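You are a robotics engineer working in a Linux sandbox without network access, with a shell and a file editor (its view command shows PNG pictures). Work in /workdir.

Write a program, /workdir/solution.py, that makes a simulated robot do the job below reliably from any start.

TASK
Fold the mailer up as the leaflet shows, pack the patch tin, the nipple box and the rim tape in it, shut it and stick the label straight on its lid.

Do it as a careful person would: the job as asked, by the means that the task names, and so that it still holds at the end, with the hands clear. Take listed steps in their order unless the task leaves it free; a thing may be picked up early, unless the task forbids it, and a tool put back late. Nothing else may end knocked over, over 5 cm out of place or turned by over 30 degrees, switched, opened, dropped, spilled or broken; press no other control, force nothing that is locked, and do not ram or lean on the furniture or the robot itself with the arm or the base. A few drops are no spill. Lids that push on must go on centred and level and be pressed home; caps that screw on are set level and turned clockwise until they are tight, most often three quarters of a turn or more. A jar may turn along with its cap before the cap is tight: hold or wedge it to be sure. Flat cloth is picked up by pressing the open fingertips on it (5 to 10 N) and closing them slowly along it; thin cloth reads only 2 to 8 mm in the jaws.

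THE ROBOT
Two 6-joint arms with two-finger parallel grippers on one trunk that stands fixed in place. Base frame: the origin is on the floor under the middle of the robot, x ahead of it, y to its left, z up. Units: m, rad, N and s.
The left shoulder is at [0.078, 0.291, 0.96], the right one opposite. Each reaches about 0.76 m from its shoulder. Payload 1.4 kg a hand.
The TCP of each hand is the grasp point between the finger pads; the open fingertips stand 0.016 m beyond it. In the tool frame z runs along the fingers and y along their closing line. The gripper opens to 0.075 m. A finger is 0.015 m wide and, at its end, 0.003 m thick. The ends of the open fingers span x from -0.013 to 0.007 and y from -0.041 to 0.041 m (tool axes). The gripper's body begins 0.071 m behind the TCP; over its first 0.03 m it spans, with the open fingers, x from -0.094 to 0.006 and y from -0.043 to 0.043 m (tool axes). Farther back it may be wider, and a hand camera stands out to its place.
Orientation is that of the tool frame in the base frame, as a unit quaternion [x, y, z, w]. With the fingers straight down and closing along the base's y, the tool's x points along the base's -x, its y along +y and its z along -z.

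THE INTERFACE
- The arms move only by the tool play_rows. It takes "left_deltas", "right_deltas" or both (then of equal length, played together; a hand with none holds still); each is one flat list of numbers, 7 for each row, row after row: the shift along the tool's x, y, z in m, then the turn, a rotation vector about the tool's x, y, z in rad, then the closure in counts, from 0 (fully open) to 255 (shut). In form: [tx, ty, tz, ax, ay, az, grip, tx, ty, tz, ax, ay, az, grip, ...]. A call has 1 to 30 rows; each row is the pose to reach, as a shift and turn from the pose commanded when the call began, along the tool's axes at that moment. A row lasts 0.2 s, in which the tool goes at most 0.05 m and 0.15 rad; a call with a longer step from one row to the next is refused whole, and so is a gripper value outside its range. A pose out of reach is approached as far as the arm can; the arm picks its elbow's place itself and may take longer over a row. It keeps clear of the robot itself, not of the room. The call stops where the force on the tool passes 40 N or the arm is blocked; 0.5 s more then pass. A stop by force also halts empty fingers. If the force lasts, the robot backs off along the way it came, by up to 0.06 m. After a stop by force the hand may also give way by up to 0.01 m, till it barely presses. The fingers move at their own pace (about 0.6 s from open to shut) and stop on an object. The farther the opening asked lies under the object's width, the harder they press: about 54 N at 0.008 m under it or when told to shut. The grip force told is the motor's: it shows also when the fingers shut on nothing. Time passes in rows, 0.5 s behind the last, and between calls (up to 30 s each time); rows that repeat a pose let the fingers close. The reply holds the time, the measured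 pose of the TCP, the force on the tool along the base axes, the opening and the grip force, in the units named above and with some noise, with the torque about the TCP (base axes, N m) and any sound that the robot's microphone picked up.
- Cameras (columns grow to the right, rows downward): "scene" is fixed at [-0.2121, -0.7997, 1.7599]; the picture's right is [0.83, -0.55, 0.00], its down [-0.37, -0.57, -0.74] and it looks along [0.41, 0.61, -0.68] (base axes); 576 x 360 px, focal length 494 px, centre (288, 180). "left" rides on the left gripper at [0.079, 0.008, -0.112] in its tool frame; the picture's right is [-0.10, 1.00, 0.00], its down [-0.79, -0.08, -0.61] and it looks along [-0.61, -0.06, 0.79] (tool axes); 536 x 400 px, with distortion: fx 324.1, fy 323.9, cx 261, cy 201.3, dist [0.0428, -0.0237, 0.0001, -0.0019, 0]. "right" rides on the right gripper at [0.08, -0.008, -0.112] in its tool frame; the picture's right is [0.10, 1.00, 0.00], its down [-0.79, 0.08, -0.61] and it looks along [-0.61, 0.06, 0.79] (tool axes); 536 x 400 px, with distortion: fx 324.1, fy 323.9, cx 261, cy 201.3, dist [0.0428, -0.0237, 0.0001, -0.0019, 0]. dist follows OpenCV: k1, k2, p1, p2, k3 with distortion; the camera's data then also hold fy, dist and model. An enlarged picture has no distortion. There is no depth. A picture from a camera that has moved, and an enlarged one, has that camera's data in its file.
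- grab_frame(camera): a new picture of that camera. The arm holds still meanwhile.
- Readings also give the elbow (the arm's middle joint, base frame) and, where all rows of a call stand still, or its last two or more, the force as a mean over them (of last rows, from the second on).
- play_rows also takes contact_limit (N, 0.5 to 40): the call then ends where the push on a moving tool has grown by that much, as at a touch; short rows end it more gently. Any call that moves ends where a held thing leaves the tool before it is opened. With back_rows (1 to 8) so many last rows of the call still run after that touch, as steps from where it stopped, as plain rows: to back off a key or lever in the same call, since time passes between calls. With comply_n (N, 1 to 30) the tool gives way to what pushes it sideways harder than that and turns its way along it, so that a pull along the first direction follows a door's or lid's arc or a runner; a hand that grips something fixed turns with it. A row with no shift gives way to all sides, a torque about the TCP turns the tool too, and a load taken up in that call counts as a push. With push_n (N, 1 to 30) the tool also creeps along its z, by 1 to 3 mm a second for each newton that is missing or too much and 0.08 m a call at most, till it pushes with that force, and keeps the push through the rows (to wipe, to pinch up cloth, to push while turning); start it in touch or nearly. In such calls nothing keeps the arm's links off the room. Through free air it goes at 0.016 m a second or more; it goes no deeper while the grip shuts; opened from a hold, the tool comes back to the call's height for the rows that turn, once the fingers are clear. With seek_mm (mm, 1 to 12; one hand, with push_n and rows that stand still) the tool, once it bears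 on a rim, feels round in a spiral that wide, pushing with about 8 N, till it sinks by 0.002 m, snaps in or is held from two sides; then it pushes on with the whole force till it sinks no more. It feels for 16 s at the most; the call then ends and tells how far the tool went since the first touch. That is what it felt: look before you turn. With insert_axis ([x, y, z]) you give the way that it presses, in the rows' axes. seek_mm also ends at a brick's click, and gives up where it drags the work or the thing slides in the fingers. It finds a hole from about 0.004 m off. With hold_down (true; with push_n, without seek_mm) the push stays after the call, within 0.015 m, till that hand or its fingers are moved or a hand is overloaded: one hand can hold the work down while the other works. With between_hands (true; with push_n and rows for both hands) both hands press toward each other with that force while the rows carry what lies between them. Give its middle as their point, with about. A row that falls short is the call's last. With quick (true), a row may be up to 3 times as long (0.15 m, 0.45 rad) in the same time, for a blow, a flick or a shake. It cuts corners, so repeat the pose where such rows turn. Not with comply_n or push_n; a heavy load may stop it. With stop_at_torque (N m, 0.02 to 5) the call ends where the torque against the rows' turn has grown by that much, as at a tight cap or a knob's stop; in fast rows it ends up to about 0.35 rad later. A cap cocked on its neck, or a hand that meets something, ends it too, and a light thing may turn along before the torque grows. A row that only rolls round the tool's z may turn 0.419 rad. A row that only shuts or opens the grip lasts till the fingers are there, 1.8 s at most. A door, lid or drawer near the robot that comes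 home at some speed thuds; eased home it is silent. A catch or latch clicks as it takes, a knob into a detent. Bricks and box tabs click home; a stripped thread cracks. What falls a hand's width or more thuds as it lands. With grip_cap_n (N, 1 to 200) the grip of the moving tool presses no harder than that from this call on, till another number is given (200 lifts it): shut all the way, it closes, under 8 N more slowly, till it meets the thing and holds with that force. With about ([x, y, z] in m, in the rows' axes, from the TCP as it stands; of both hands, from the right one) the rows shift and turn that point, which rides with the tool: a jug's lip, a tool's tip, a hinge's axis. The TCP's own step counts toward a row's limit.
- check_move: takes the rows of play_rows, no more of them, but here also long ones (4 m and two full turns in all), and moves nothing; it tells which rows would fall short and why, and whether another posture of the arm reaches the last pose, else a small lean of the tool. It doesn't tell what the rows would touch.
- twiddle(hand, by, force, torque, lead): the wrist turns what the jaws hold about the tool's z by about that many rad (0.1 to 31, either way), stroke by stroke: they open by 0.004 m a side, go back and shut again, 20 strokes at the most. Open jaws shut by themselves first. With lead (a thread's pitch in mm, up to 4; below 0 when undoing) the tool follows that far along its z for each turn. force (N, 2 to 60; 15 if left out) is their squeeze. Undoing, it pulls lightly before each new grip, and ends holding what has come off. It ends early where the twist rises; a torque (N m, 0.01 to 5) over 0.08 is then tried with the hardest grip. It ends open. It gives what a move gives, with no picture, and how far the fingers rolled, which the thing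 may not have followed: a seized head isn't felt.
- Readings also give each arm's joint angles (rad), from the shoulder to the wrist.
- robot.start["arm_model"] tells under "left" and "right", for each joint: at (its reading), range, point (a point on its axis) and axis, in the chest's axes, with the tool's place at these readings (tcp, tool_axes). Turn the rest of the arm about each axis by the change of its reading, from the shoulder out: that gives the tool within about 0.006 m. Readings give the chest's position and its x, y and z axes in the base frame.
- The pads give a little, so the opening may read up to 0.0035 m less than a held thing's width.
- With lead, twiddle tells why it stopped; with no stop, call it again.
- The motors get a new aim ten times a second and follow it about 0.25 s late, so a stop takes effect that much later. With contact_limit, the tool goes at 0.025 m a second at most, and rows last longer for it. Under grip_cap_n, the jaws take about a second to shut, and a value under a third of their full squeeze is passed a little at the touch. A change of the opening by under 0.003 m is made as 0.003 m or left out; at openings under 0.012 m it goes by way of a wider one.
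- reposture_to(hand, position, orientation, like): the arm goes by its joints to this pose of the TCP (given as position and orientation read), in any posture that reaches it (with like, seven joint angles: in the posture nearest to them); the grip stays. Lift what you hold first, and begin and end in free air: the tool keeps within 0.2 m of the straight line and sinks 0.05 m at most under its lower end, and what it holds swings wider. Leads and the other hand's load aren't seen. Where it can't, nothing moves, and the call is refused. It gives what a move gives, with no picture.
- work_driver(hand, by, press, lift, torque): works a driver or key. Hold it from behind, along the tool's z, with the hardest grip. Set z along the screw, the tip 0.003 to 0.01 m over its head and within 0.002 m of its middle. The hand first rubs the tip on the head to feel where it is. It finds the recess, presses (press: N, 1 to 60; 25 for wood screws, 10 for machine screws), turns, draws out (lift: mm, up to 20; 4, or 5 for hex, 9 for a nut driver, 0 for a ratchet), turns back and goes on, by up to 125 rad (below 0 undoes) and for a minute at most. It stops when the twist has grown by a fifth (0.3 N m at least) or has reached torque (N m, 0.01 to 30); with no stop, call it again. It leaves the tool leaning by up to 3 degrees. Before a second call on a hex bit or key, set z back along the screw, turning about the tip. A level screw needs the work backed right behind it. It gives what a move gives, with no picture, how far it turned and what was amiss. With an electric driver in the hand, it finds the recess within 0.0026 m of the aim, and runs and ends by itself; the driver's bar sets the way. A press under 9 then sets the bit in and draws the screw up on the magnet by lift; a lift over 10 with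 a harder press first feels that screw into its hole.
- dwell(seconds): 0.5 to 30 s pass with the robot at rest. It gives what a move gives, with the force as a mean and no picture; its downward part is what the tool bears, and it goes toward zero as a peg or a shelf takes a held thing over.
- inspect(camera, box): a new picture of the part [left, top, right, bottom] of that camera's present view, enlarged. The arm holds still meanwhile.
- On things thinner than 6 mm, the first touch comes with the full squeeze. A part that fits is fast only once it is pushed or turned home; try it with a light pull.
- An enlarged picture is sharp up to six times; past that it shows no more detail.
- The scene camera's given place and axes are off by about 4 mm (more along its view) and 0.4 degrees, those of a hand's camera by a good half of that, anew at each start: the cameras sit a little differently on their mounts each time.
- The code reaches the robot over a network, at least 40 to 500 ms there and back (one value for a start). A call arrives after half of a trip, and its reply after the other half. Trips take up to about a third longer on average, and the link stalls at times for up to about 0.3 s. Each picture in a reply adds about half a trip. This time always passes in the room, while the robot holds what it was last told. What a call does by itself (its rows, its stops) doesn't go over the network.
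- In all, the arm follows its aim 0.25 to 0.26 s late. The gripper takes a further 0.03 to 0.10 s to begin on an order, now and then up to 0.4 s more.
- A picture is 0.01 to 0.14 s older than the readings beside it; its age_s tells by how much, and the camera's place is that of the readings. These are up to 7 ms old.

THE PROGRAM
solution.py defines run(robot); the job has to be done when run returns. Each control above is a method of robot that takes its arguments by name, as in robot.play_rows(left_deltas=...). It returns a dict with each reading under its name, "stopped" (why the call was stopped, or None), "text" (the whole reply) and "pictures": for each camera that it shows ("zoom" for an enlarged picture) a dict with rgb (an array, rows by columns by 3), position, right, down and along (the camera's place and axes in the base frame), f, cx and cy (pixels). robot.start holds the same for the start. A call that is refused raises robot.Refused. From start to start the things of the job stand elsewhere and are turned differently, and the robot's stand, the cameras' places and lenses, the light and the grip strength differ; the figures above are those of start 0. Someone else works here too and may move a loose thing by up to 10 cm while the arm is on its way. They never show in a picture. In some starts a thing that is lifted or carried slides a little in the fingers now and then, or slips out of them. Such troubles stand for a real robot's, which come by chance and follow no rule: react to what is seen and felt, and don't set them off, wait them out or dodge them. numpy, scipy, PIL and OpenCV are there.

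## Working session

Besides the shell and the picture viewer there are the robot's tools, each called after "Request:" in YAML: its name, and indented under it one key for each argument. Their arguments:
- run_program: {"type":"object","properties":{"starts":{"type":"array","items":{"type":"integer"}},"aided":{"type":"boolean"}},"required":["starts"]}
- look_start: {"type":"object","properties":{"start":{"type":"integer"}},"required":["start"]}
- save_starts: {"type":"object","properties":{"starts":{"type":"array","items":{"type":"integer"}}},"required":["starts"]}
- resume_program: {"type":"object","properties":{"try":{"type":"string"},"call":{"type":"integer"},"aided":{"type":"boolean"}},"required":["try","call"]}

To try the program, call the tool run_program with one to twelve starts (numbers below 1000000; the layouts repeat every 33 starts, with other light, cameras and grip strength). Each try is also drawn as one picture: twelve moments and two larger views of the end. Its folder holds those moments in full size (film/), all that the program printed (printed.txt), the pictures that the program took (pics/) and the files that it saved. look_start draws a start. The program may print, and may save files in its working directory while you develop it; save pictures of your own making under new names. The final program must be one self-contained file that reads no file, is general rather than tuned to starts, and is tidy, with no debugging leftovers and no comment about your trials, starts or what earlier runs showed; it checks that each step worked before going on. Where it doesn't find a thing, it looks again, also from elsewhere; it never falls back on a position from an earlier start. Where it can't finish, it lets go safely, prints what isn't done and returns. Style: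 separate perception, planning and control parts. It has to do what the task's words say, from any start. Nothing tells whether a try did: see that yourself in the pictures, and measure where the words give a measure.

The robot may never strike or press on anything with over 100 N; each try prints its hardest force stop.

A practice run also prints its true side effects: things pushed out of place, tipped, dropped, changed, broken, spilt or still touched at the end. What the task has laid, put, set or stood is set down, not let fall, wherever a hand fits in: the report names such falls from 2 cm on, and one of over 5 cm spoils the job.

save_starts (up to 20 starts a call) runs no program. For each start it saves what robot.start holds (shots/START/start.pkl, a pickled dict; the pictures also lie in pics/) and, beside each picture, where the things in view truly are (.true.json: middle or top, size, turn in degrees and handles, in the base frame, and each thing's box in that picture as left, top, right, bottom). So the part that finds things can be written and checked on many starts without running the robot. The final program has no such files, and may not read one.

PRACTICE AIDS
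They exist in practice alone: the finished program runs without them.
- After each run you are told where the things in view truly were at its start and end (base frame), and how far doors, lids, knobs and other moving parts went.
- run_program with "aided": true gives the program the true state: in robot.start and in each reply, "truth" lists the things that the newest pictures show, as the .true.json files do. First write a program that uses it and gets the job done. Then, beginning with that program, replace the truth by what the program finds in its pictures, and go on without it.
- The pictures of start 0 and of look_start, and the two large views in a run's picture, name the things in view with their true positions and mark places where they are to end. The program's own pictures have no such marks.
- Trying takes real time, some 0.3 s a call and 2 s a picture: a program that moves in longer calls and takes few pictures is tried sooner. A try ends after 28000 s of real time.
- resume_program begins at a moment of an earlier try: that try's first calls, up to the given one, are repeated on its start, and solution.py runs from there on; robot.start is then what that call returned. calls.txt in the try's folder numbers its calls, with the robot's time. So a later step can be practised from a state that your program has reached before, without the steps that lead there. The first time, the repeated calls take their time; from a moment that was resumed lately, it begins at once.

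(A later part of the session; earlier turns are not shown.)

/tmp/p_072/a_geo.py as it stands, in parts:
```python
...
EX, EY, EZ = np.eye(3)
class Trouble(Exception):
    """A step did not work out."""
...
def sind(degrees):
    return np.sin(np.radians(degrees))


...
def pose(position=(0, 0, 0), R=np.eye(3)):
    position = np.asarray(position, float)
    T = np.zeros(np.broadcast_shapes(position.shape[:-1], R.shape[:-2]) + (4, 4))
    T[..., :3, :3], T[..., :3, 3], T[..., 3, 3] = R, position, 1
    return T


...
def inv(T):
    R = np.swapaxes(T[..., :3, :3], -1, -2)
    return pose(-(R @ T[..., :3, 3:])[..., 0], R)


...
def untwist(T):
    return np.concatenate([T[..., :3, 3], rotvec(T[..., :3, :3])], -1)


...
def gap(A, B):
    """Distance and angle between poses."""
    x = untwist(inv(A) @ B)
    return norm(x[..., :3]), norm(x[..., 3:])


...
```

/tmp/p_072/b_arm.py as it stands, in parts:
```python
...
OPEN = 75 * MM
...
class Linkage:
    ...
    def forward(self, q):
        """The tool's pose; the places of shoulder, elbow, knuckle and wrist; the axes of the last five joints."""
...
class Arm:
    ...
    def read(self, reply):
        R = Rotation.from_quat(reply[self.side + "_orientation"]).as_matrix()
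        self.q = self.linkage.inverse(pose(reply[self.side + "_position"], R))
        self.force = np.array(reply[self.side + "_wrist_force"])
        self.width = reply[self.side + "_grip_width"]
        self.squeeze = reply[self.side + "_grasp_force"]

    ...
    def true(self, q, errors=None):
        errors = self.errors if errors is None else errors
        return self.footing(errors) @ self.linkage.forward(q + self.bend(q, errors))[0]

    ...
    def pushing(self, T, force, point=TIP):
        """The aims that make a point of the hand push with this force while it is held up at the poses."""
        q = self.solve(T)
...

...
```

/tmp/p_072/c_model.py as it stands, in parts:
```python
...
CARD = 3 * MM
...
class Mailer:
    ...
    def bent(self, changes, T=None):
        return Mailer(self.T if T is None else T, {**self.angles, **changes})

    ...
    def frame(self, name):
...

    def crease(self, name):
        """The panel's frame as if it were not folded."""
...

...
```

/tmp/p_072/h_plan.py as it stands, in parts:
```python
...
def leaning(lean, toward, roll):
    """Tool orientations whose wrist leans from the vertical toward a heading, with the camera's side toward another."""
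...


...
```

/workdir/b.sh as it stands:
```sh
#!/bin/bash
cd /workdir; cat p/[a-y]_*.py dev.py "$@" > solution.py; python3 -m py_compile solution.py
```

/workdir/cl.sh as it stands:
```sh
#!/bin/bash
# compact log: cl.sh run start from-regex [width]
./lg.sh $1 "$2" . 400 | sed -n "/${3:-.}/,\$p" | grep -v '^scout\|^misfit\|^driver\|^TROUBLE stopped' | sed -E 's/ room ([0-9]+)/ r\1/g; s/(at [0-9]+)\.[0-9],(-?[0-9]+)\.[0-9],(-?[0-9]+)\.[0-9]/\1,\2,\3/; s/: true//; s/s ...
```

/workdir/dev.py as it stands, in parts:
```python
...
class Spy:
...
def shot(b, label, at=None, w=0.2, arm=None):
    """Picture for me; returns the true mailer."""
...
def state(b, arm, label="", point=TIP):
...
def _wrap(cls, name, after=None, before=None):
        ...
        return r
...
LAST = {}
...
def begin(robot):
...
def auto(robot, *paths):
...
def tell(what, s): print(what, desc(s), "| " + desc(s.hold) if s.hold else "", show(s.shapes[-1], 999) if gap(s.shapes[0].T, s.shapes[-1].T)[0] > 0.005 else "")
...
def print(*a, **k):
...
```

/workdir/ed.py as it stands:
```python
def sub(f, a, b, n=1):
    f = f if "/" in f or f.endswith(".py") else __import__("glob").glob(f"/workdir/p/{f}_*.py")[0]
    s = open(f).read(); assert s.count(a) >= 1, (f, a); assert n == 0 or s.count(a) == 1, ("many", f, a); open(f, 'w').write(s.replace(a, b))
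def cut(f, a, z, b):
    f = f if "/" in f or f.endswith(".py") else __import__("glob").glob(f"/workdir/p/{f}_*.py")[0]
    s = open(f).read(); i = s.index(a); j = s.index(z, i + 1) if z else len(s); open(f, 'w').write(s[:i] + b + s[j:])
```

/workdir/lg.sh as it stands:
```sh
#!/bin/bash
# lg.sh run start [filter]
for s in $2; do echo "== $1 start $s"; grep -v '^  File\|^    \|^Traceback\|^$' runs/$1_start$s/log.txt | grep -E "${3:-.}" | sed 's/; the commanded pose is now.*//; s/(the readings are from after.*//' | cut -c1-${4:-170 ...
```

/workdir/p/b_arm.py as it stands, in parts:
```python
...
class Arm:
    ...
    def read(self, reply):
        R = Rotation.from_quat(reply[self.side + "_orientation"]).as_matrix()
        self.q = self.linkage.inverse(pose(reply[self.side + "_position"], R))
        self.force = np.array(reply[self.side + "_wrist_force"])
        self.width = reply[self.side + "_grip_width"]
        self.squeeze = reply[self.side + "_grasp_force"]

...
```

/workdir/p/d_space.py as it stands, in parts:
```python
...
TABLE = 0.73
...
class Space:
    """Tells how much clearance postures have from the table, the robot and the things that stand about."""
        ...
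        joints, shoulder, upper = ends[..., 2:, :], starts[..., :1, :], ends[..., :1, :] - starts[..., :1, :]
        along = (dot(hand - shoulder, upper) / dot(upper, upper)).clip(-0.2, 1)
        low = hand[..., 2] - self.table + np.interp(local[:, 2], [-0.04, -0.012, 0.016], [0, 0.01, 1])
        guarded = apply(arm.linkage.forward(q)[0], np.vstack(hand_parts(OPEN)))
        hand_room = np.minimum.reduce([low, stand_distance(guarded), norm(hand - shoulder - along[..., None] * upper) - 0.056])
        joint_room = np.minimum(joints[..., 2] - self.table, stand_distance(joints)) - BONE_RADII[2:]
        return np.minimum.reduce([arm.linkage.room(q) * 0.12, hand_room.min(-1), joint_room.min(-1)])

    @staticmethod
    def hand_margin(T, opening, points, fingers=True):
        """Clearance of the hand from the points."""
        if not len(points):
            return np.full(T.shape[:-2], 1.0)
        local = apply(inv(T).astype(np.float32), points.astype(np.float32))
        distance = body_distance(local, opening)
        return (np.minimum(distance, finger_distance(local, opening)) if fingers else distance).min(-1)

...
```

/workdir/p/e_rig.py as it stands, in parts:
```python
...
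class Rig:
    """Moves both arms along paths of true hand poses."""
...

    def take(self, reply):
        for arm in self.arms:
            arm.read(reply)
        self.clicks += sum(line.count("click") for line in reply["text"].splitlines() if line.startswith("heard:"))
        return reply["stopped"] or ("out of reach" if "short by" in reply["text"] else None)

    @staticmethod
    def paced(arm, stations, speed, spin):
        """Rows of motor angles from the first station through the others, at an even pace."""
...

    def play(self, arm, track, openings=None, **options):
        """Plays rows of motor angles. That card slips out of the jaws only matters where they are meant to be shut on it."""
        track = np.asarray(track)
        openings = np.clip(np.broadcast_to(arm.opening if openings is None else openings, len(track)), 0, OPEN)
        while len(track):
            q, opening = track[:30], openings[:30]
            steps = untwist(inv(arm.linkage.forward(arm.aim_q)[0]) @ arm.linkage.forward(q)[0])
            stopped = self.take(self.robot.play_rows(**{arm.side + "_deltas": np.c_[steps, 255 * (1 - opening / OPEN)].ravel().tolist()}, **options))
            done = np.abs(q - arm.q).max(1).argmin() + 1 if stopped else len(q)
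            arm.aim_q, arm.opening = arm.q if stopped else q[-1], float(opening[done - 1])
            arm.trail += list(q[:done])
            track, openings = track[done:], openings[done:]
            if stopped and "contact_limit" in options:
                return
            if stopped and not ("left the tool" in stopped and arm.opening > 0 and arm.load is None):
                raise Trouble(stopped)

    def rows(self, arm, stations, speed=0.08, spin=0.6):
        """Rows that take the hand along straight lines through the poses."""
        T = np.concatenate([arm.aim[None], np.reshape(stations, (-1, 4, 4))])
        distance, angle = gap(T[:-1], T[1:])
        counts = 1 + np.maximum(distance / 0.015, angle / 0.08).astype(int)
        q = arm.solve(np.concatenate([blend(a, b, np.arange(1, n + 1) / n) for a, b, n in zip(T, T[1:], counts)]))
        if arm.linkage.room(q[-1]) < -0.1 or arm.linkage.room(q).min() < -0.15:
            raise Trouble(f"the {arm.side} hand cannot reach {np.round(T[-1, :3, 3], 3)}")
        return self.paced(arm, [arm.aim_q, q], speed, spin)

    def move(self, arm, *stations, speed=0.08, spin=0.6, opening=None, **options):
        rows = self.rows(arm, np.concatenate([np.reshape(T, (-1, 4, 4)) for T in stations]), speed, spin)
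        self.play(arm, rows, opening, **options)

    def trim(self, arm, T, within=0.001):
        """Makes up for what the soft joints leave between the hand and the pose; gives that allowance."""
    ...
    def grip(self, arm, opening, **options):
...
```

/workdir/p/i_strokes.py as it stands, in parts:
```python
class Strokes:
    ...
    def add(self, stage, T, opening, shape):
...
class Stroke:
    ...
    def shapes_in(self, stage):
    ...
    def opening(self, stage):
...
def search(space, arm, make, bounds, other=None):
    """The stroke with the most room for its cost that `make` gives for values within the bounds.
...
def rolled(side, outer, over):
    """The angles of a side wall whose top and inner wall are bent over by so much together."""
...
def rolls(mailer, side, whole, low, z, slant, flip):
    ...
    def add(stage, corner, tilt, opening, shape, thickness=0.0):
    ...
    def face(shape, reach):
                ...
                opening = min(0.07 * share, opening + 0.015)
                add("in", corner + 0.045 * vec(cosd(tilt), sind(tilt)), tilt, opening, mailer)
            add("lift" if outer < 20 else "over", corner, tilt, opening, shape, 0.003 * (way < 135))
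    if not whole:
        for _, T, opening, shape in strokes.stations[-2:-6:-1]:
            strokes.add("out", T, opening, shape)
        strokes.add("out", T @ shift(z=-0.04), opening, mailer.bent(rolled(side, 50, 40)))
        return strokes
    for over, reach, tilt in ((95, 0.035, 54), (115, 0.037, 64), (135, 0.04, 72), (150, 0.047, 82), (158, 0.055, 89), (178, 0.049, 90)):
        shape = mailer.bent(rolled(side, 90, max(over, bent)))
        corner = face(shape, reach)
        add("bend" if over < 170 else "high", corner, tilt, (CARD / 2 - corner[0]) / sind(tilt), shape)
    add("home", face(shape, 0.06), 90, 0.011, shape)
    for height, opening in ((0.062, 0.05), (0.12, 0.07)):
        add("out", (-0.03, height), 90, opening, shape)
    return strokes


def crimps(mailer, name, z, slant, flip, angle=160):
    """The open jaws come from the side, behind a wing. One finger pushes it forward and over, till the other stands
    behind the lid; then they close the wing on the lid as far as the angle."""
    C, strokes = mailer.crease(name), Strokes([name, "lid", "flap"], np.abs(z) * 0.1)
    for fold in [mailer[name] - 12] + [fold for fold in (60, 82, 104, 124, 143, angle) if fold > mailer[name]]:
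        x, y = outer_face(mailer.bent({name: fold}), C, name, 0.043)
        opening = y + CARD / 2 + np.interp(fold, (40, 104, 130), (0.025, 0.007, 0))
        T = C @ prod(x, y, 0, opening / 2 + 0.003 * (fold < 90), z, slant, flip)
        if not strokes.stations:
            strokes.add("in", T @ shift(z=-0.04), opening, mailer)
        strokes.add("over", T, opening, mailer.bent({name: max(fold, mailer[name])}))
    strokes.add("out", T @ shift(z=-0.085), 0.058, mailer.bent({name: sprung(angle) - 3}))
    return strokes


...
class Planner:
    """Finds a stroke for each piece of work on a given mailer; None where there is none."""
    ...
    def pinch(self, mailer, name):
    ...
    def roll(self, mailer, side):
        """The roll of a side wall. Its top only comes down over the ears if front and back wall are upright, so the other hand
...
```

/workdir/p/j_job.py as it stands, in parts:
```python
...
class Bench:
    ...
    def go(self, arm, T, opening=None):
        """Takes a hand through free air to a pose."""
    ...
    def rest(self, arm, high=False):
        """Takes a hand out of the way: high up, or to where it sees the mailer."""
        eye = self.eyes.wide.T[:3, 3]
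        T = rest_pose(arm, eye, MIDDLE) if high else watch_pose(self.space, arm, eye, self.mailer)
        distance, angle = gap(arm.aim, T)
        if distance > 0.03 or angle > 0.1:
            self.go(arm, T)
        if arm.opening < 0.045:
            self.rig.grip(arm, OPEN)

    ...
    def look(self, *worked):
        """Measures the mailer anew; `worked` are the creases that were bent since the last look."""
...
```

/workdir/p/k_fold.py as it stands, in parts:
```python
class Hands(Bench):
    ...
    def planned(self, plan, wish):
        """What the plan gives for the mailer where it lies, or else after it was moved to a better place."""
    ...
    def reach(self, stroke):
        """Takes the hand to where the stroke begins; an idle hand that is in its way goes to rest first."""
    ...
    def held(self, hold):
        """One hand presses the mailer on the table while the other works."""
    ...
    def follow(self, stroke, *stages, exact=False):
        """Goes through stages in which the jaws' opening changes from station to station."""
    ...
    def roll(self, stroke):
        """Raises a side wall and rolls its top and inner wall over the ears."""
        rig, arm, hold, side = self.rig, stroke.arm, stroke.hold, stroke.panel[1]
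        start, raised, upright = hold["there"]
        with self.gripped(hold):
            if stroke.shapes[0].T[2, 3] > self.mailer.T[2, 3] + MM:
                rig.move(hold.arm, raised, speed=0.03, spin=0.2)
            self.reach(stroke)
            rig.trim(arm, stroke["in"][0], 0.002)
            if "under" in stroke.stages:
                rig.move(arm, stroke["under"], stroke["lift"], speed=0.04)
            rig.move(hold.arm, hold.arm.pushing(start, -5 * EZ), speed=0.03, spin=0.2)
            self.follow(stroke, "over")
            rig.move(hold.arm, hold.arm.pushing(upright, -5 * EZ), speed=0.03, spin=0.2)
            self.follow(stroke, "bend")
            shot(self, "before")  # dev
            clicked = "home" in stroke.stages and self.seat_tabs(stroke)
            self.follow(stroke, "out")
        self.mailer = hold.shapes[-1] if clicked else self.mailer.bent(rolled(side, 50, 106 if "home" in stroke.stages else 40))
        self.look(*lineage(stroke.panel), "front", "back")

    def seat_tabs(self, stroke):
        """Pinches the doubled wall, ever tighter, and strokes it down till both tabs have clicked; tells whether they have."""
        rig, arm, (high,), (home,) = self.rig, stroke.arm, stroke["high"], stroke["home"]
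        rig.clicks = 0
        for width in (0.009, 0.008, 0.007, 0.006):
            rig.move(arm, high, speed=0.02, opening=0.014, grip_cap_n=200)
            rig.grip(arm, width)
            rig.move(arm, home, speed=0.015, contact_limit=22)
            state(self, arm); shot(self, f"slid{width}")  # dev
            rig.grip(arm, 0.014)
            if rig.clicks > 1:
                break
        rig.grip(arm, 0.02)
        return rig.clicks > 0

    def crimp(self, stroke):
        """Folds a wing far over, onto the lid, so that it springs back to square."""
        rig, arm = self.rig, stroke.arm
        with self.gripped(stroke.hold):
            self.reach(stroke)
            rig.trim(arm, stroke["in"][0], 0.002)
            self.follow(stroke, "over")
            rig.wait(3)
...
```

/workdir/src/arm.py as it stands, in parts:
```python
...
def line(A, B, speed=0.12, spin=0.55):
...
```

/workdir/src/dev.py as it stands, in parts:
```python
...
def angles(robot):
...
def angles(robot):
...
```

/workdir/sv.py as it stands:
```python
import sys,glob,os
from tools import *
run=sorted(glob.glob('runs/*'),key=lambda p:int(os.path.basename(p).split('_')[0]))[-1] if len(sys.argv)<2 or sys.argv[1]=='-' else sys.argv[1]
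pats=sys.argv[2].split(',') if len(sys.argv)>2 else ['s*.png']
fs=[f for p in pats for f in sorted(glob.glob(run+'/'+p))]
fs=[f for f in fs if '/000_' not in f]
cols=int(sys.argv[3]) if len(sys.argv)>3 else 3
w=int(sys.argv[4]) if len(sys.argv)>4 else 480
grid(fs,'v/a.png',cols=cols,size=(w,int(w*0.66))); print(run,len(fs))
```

```bash
cd /workdir && python3 sv.py runs/079_start29 's3[0-3]_look.png' 4 400; grep -h " tip " runs/079_start{4,29}/log.txt | sed -n '1,4p;21,27p' | cut -c1-130
```

```text
runs/079_start29 4
  [374]  r tip [ 80.3 -20.2  25.3] aim-at [  3.   -4.2 -10. ] F [-1.4  0.3 20.4] w 8.7 sq 58
  [379]  r tip [ 83.9 -23.6  21.9] aim-at [-0.5 -0.7 -6.7] F [ 3.6 -7.6 16.3] w 8.8 sq 21
  [384]  r tip [ 84.2 -25.7  22.4] aim-at [-0.8  1.4 -7.2] F [ 3.7 -5.2 18. ] w 8.7 sq 38
  [389]  r tip [ 84.3 -25.5  23.1] aim-at [-0.9  1.2 -7.9] F [ 0.1 -1.9 20.2] w 8.8 sq 22
  [346]  r tip [ 79.3 -14.1  25.6] aim-at [0. 0. 0.] F [ 1.1 -1.6  4.1] w 8.8 sq 59
  [478]  l tip [-79.9   4.3  41. ] aim-at [0. 0. 0.] F [-0.6 -1.9  3.1] w 16.3 sq 59
  [483]  l tip [-79.9  -2.5  32.2] aim-at [ -3.4 -19.4 -17.1] F [-7.7 -7.5 34.1] w 15.6 sq 59
  [488]  l tip [-79.5  -0.2  31.2] aim-at [ -3.8 -21.8 -16.1] F [-5.3 -7.5 30.9] w 14.6 sq 59
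  [493]  l tip [-80.7  -1.1  30.4] aim-at [ -2.7 -20.8 -15.2] F [-5.  -5.8 31.4] w 12.6 sq 59
  [536]  l tip [-83.1 -14.3  25. ] aim-at [0. 0. 0.] F [ 0.1 -0.9  3. ] w 8.5 sq 59
  [565] picked r tip [199.9  67.5  10.2] aim-at [ 1.4 -7.5 -8.4] F [ 0.9 -1.   0. ] w 51.3 sq 14
```

View /workdir/v/a.png

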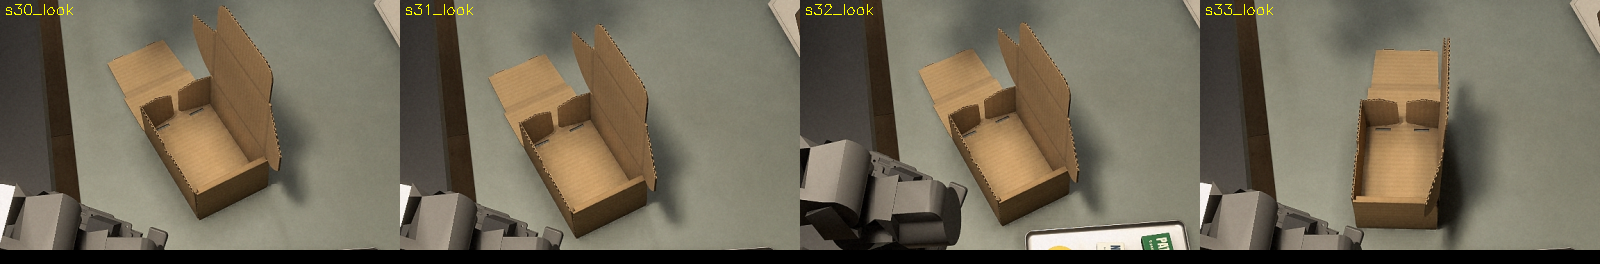

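```bash
cd /workdir && python3 - <<'E'
from ed import *
cut('i', "    for over, reach, tilt in ((95, 0.035, 54)", "    for height, opening in ((0.062", '''    for over, reach, tilt in ((95, 0.035, 54), (115, 0.037, 64), (135, 0.042, 72), (147, 0.051, 82), (154, 0.06, 89), (178, 0.05, 90)):
        shape = mailer.bent(rolled(side, 90, max(over, bent)))
        corner = face(shape, reach)
        add("bend" if over < 170 else "high", corner, tilt, (CARD / 2 - corner[0]) / sind(tilt), shape)
    add("home", face(shape, 0.056), 90, 0.022, shape)
''')
cut('k', "    def seat_tabs", "    def crimp", '''    def seat_tabs(self, stroke):
        """Closes the doubled wall while rising, so that its tabs ride over the floor. Then the inner finger alone strokes
        them down into their slots. Tells whether they have clicked."""
        rig, arm, (high,), (home,) = self.rig, stroke.arm, stroke["high"], stroke["home"]
        outward = stroke.shapes[0].crease(("outer", stroke.panel[1]))[:3, 0]
        rig.clicks = 0
        allowance = rig.trim(arm, stroke["bend"][-1], 0.002)
        state(self, arm); shot(self, "trimmed")  # dev
        for push in (3, 5, 7):
            rig.move(arm, allowance @ high, speed=0.01, opening=0.005, grip_cap_n=200)
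            state(self, arm); shot(self, "closed")  # dev
            if rig.clicks < 2:
                rig.move(arm, arm.pushing(home, push * outward - 6 * EZ), speed=0.02, contact_limit=25)
                state(self, arm); shot(self, "loaded")  # dev
                rig.grip(arm, stroke.opening("home"))
                state(self, arm); shot(self, "dragged")  # dev
            if rig.clicks > 1:
                break
        rig.move(arm, allowance @ high, opening=0.02, speed=0.03)
        return rig.clicks > 0

''')
sub('k', '''            self.follow(stroke, "out")
        self.mailer = hold''', '''            self.follow(stroke, "out")
            shot(self, "out")  # dev
        shot(self, "let go")  # dev
        self.mailer = hold''')
E
cat > x/r1.py <<'E'

@guarded
def run(robot):
    b = auto(robot, "079_start4/s28", "079_start21/s34", "079_start29/s34")
    side = 1 if b.mailer["outer", 1] < 76 else -1
    b.roll(b.planned(partial(Planner.roll, side=side), (0.38, 0.02 * side)))
E
./b.sh x/r1.py
```

```text
(no output)
```

Request:
resume_program:
  try: "079_start4"
  call: 348
  aided: true

```text
start 4: the program ran to its end; ended at 851 s after 58 calls; force stops 0; side effects: none; picture: runs/080_start4/film.png
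truly, at the start (base frame, m): mailer middle [0.334, 0.095, 0.731], turned -122.0 degrees; patch tin middle [0.413, -0.346, 0.742], turned -125.0 degrees; mailer inside top [0.337, 0.093, 0.733], turned -122.0 degrees; nipple box middle [0.356, -0.303, 0.742], turned -134.0 degrees; rim tape middle [0.3, -0.253, 0.742], turned -129.0 degrees; label middle [0.264, 0.411, 0.805], turned -86.0 degrees; spares tray middle [0.355, -0.3, 0.736], turned -129.0 degrees; mailer right lid wing middle [0.435, -0.09, 0.731], turned to 0.0 degrees (shut 90.0, open 0.0); mailer right back ear middle [0.354, -0.047, 0.731], turned to 0.0 degrees (shut 90.0, open 0.0); mailer right inner wall middle [0.226, -0.078, 0.731], turned to 0.0 degrees (shut 90.0, open 0.0); mailer right wall top middle [0.247, -0.045, 0.731], turned to 0.0 degrees (shut 90.0, open 0.0); mailer right outer wall middle [0.268, -0.011, 0.731], turned to -0.0 degrees (shut 90.0, open 0.0); mailer right front ear middle [0.198, 0.05, 0.731], turned to -0.0 degrees (shut 90.0, open 0.0); mailer front wall middle [0.255, 0.144, 0.731], turned to 0.0 degrees (shut 90.0, open 0.0); mailer lid middle [0.491, -0.002, 0.731], turned to -0.0 degrees (shut 90.0, open 0.0); mailer back wall middle [0.413, 0.046, 0.731], turned to -0.0 degrees (shut 90.0, open 0.0)
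truly, at the end (base frame, m): mailer middle [0.401, 0.066, 0.731], turned -78.0 degrees; patch tin middle [0.432, -0.373, 0.742], turned -132.0 degrees; mailer inside top [0.405, 0.067, 0.733], turned -78.0 degrees; nipple box middle [0.38, -0.323, 0.742], turned -141.0 degrees; rim tape middle [0.331, -0.267, 0.742], turned -136.0 degrees; label middle [0.264, 0.411, 0.805], turned -86.0 degrees; mailer right lid wing middle [0.477, -0.025, 0.859], turned to 0.2 degrees (shut 90.0, open 0.0); mailer right wall top middle [0.418, -0.018, 0.806], turned to 73.7 degrees (shut 90.0, open 0.0); mailer right front ear middle [0.383, -0.025, 0.77], turned to 89.6 degrees (shut 90.0, open 0.0); mailer left lid wing middle [0.435, 0.179, 0.859], turned to 0.0 degrees (shut 90.0, open 0.0); mailer left front ear middle [0.347, 0.146, 0.77], turned to 80.1 degrees (shut 90.0, open 0.0); mailer right outer wall middle [0.419, -0.021, 0.768], turned to 89.8 degrees (shut 90.0, open 0.0); mailer right inner wall middle [0.418, -0.014, 0.77], turned to 105.5 degrees (shut 90.0, open 0.0); mailer left inner wall middle [0.36, 0.266, 0.733], turned to -0.0 degrees (shut 90.0, open 0.0); label feeder middle [0.301, 0.414, 0.767], turned -86.0 degrees; mailer left wall top middle [0.368, 0.227, 0.732], turned to 0.3 degrees (shut 90.0, open 0.0)
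truly, parts that move: mailer right lid wing turns from 90 (shut) to 0 (open) degrees: 0 at the start, 0 to 0.2 on the way, 0.2 at the end; mailer right back ear turns from 90 (shut) to 0 (open) degrees: 0 at the start, -1.1 to 141.9 on the way, 89.5 at the end; mailer right inner wall turns from 90 (shut) to 0 (open) degrees: 0 at the start, -1.4 to 111.9 on the way, 105.5 at the end; mailer right wall top turns from 90 (shut) to 0 (open) degrees: 0 at the start, -1.4 to 90.2 on the way, 73.7 at the end; mailer right outer wall turns from 90 (shut) to 0 (open) degrees: -0 at the start, -1.3 to 92.6 on the way, 89.8 at the end; mailer right front ear turns from 90 (shut) to 0 (open) degrees: -0 at the start, -23.6 to 143.9 on the way, 89.6 at the end; mailer front wall turns from 90 (shut) to 0 (open) degrees: 0 at the start, 0 to 146.7 on the way, 82.5 at the end; mailer lid turns from 90 (shut) to 0 (open) degrees: -0 at the start, -0.7 to 0.1 on the way, -0.6 at the end
real 209 s, cpu 23 s
```

```bash
cd /workdir; ./cl.sh 080 4 . 150
```

```text
== 080 start 4
from 079_start4/s28 0.0004
roll right iR [0.021,23,0.246] r15 | left beL [0.764,38,-0.072] r16 
 [370] before front=84 feR=90 beR=90 oR=90 tR=89 iR=63 feL=80 beL=84 at 390,74,5 
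 [373] r tip [ 72.3 -21.4 22.4] aim-at [ 6.2 -4.7 -0.1] F [-0.8 1.1 -0.1] w 35.4 sq 0
 [374] trimmed front=84 feR=90 beR=90 oR=90 tR=90 iR=66 feL=80 beL=84 at 390,74,5 
 [375] r tip [ 83.9 -22.7 24.5] aim-at [ 6.5 -3.2 0.5] F [-4.1 2.9 0.1] w 8.5 sq 41
 [376] closed front=84 feR=90 beR=90 oR=90 tR=68 iR=112 feL=80 beL=84 at 389,72,5 
 [377] r tip [ 87.4 -23.2 20.4] aim-at [ 21.2 -11.8 -12.1] F [-4.7 -3.1 20.9] w 8.7 sq 42
 [378] loaded front=84 feR=90 beR=90 oR=90 tR=68 iR=112 feL=80 beL=84 at 389,71,6 
 [379] r tip [ 92. -26.8 12.2] aim-at [16.6 -8.2 -3.9] F [-1.5 -0.7 2.9] w 21.8 sq 1
 [380] dragged front=84 feR=90 beR=90 oR=90 tR=69 iR=108 feL=80 beL=83 at 390,70,6 
 [381] r tip [ 90.9 -26.8 22.4] aim-at [-0.5 0.9 2.6] F [-2.4 2. -4.7] w 8.7 sq 39
 [382] closed front=84 feR=90 beR=90 oR=90 tR=69 iR=111 feL=80 beL=83 at 390,65,6 
 [383] r tip [ 96.9 -26.1 11.8] aim-at [ 20.5 -11.3 -4.8] F [-4.9 2.4 6.1] w 8.7 sq 38
 [384] loaded front=84 feR=90 beR=90 oR=90 tR=71 iR=109 feL=80 beL=80 at 391,62,7 
 [385] r tip [102.7 -28.8 10. ] aim-at [14.8 -8.6 -3.1] F [-1. -0.2 2. ] w 21.8 sq 1
 [386] dragged front=83 feR=90 beR=90 oR=90 tR=74 iR=106 feL=80 beL=80 at 391,62,7 
 [387] r tip [ 94.2 -29. 21.6] aim-at [-3.8 3. 3.4] F [ 0.7 -1.2 -4.7] w 8.7 sq 37
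 [388] closed front=82 feR=90 beR=90 oR=90 tR=72 iR=108 feL=80 beL=82 at 391,62,7 
 [389] r tip [101.2 -29.4 10.1] aim-at [ 25. -10.5 -4.2] F [-5.4 2.1 4.4] w 8.7 sq 38
 [390] loaded front=82 feR=90 beR=90 oR=90 tR=74 iR=106 feL=80 beL=79 at 391,59,7 
 [391] r tip [106.1 -30.2 9.3] aim-at [20.1 -9.7 -3.4] F [-1.9 0.8 2.6] w 21.9 sq 1
 [392] dragged front=82 feR=90 beR=90 oR=90 tR=74 iR=106 feL=80 beL=80 at 391,59,7 
 [396] out feR=90 oR=90 tR=74 iR=106 feL=80 beL=80 at 393,59,8 
 [400] let go feR=90 oR=90 tR=74 iR=106 feL=80 beL=78 at 400,65,11 
[406] t=850 s14: at 412,63,11 front=80 back=91 feR=90 beR=82 oR=87 tR=75 iR=82 feL=84 beL=82 0.59 WRONG iR=106
```

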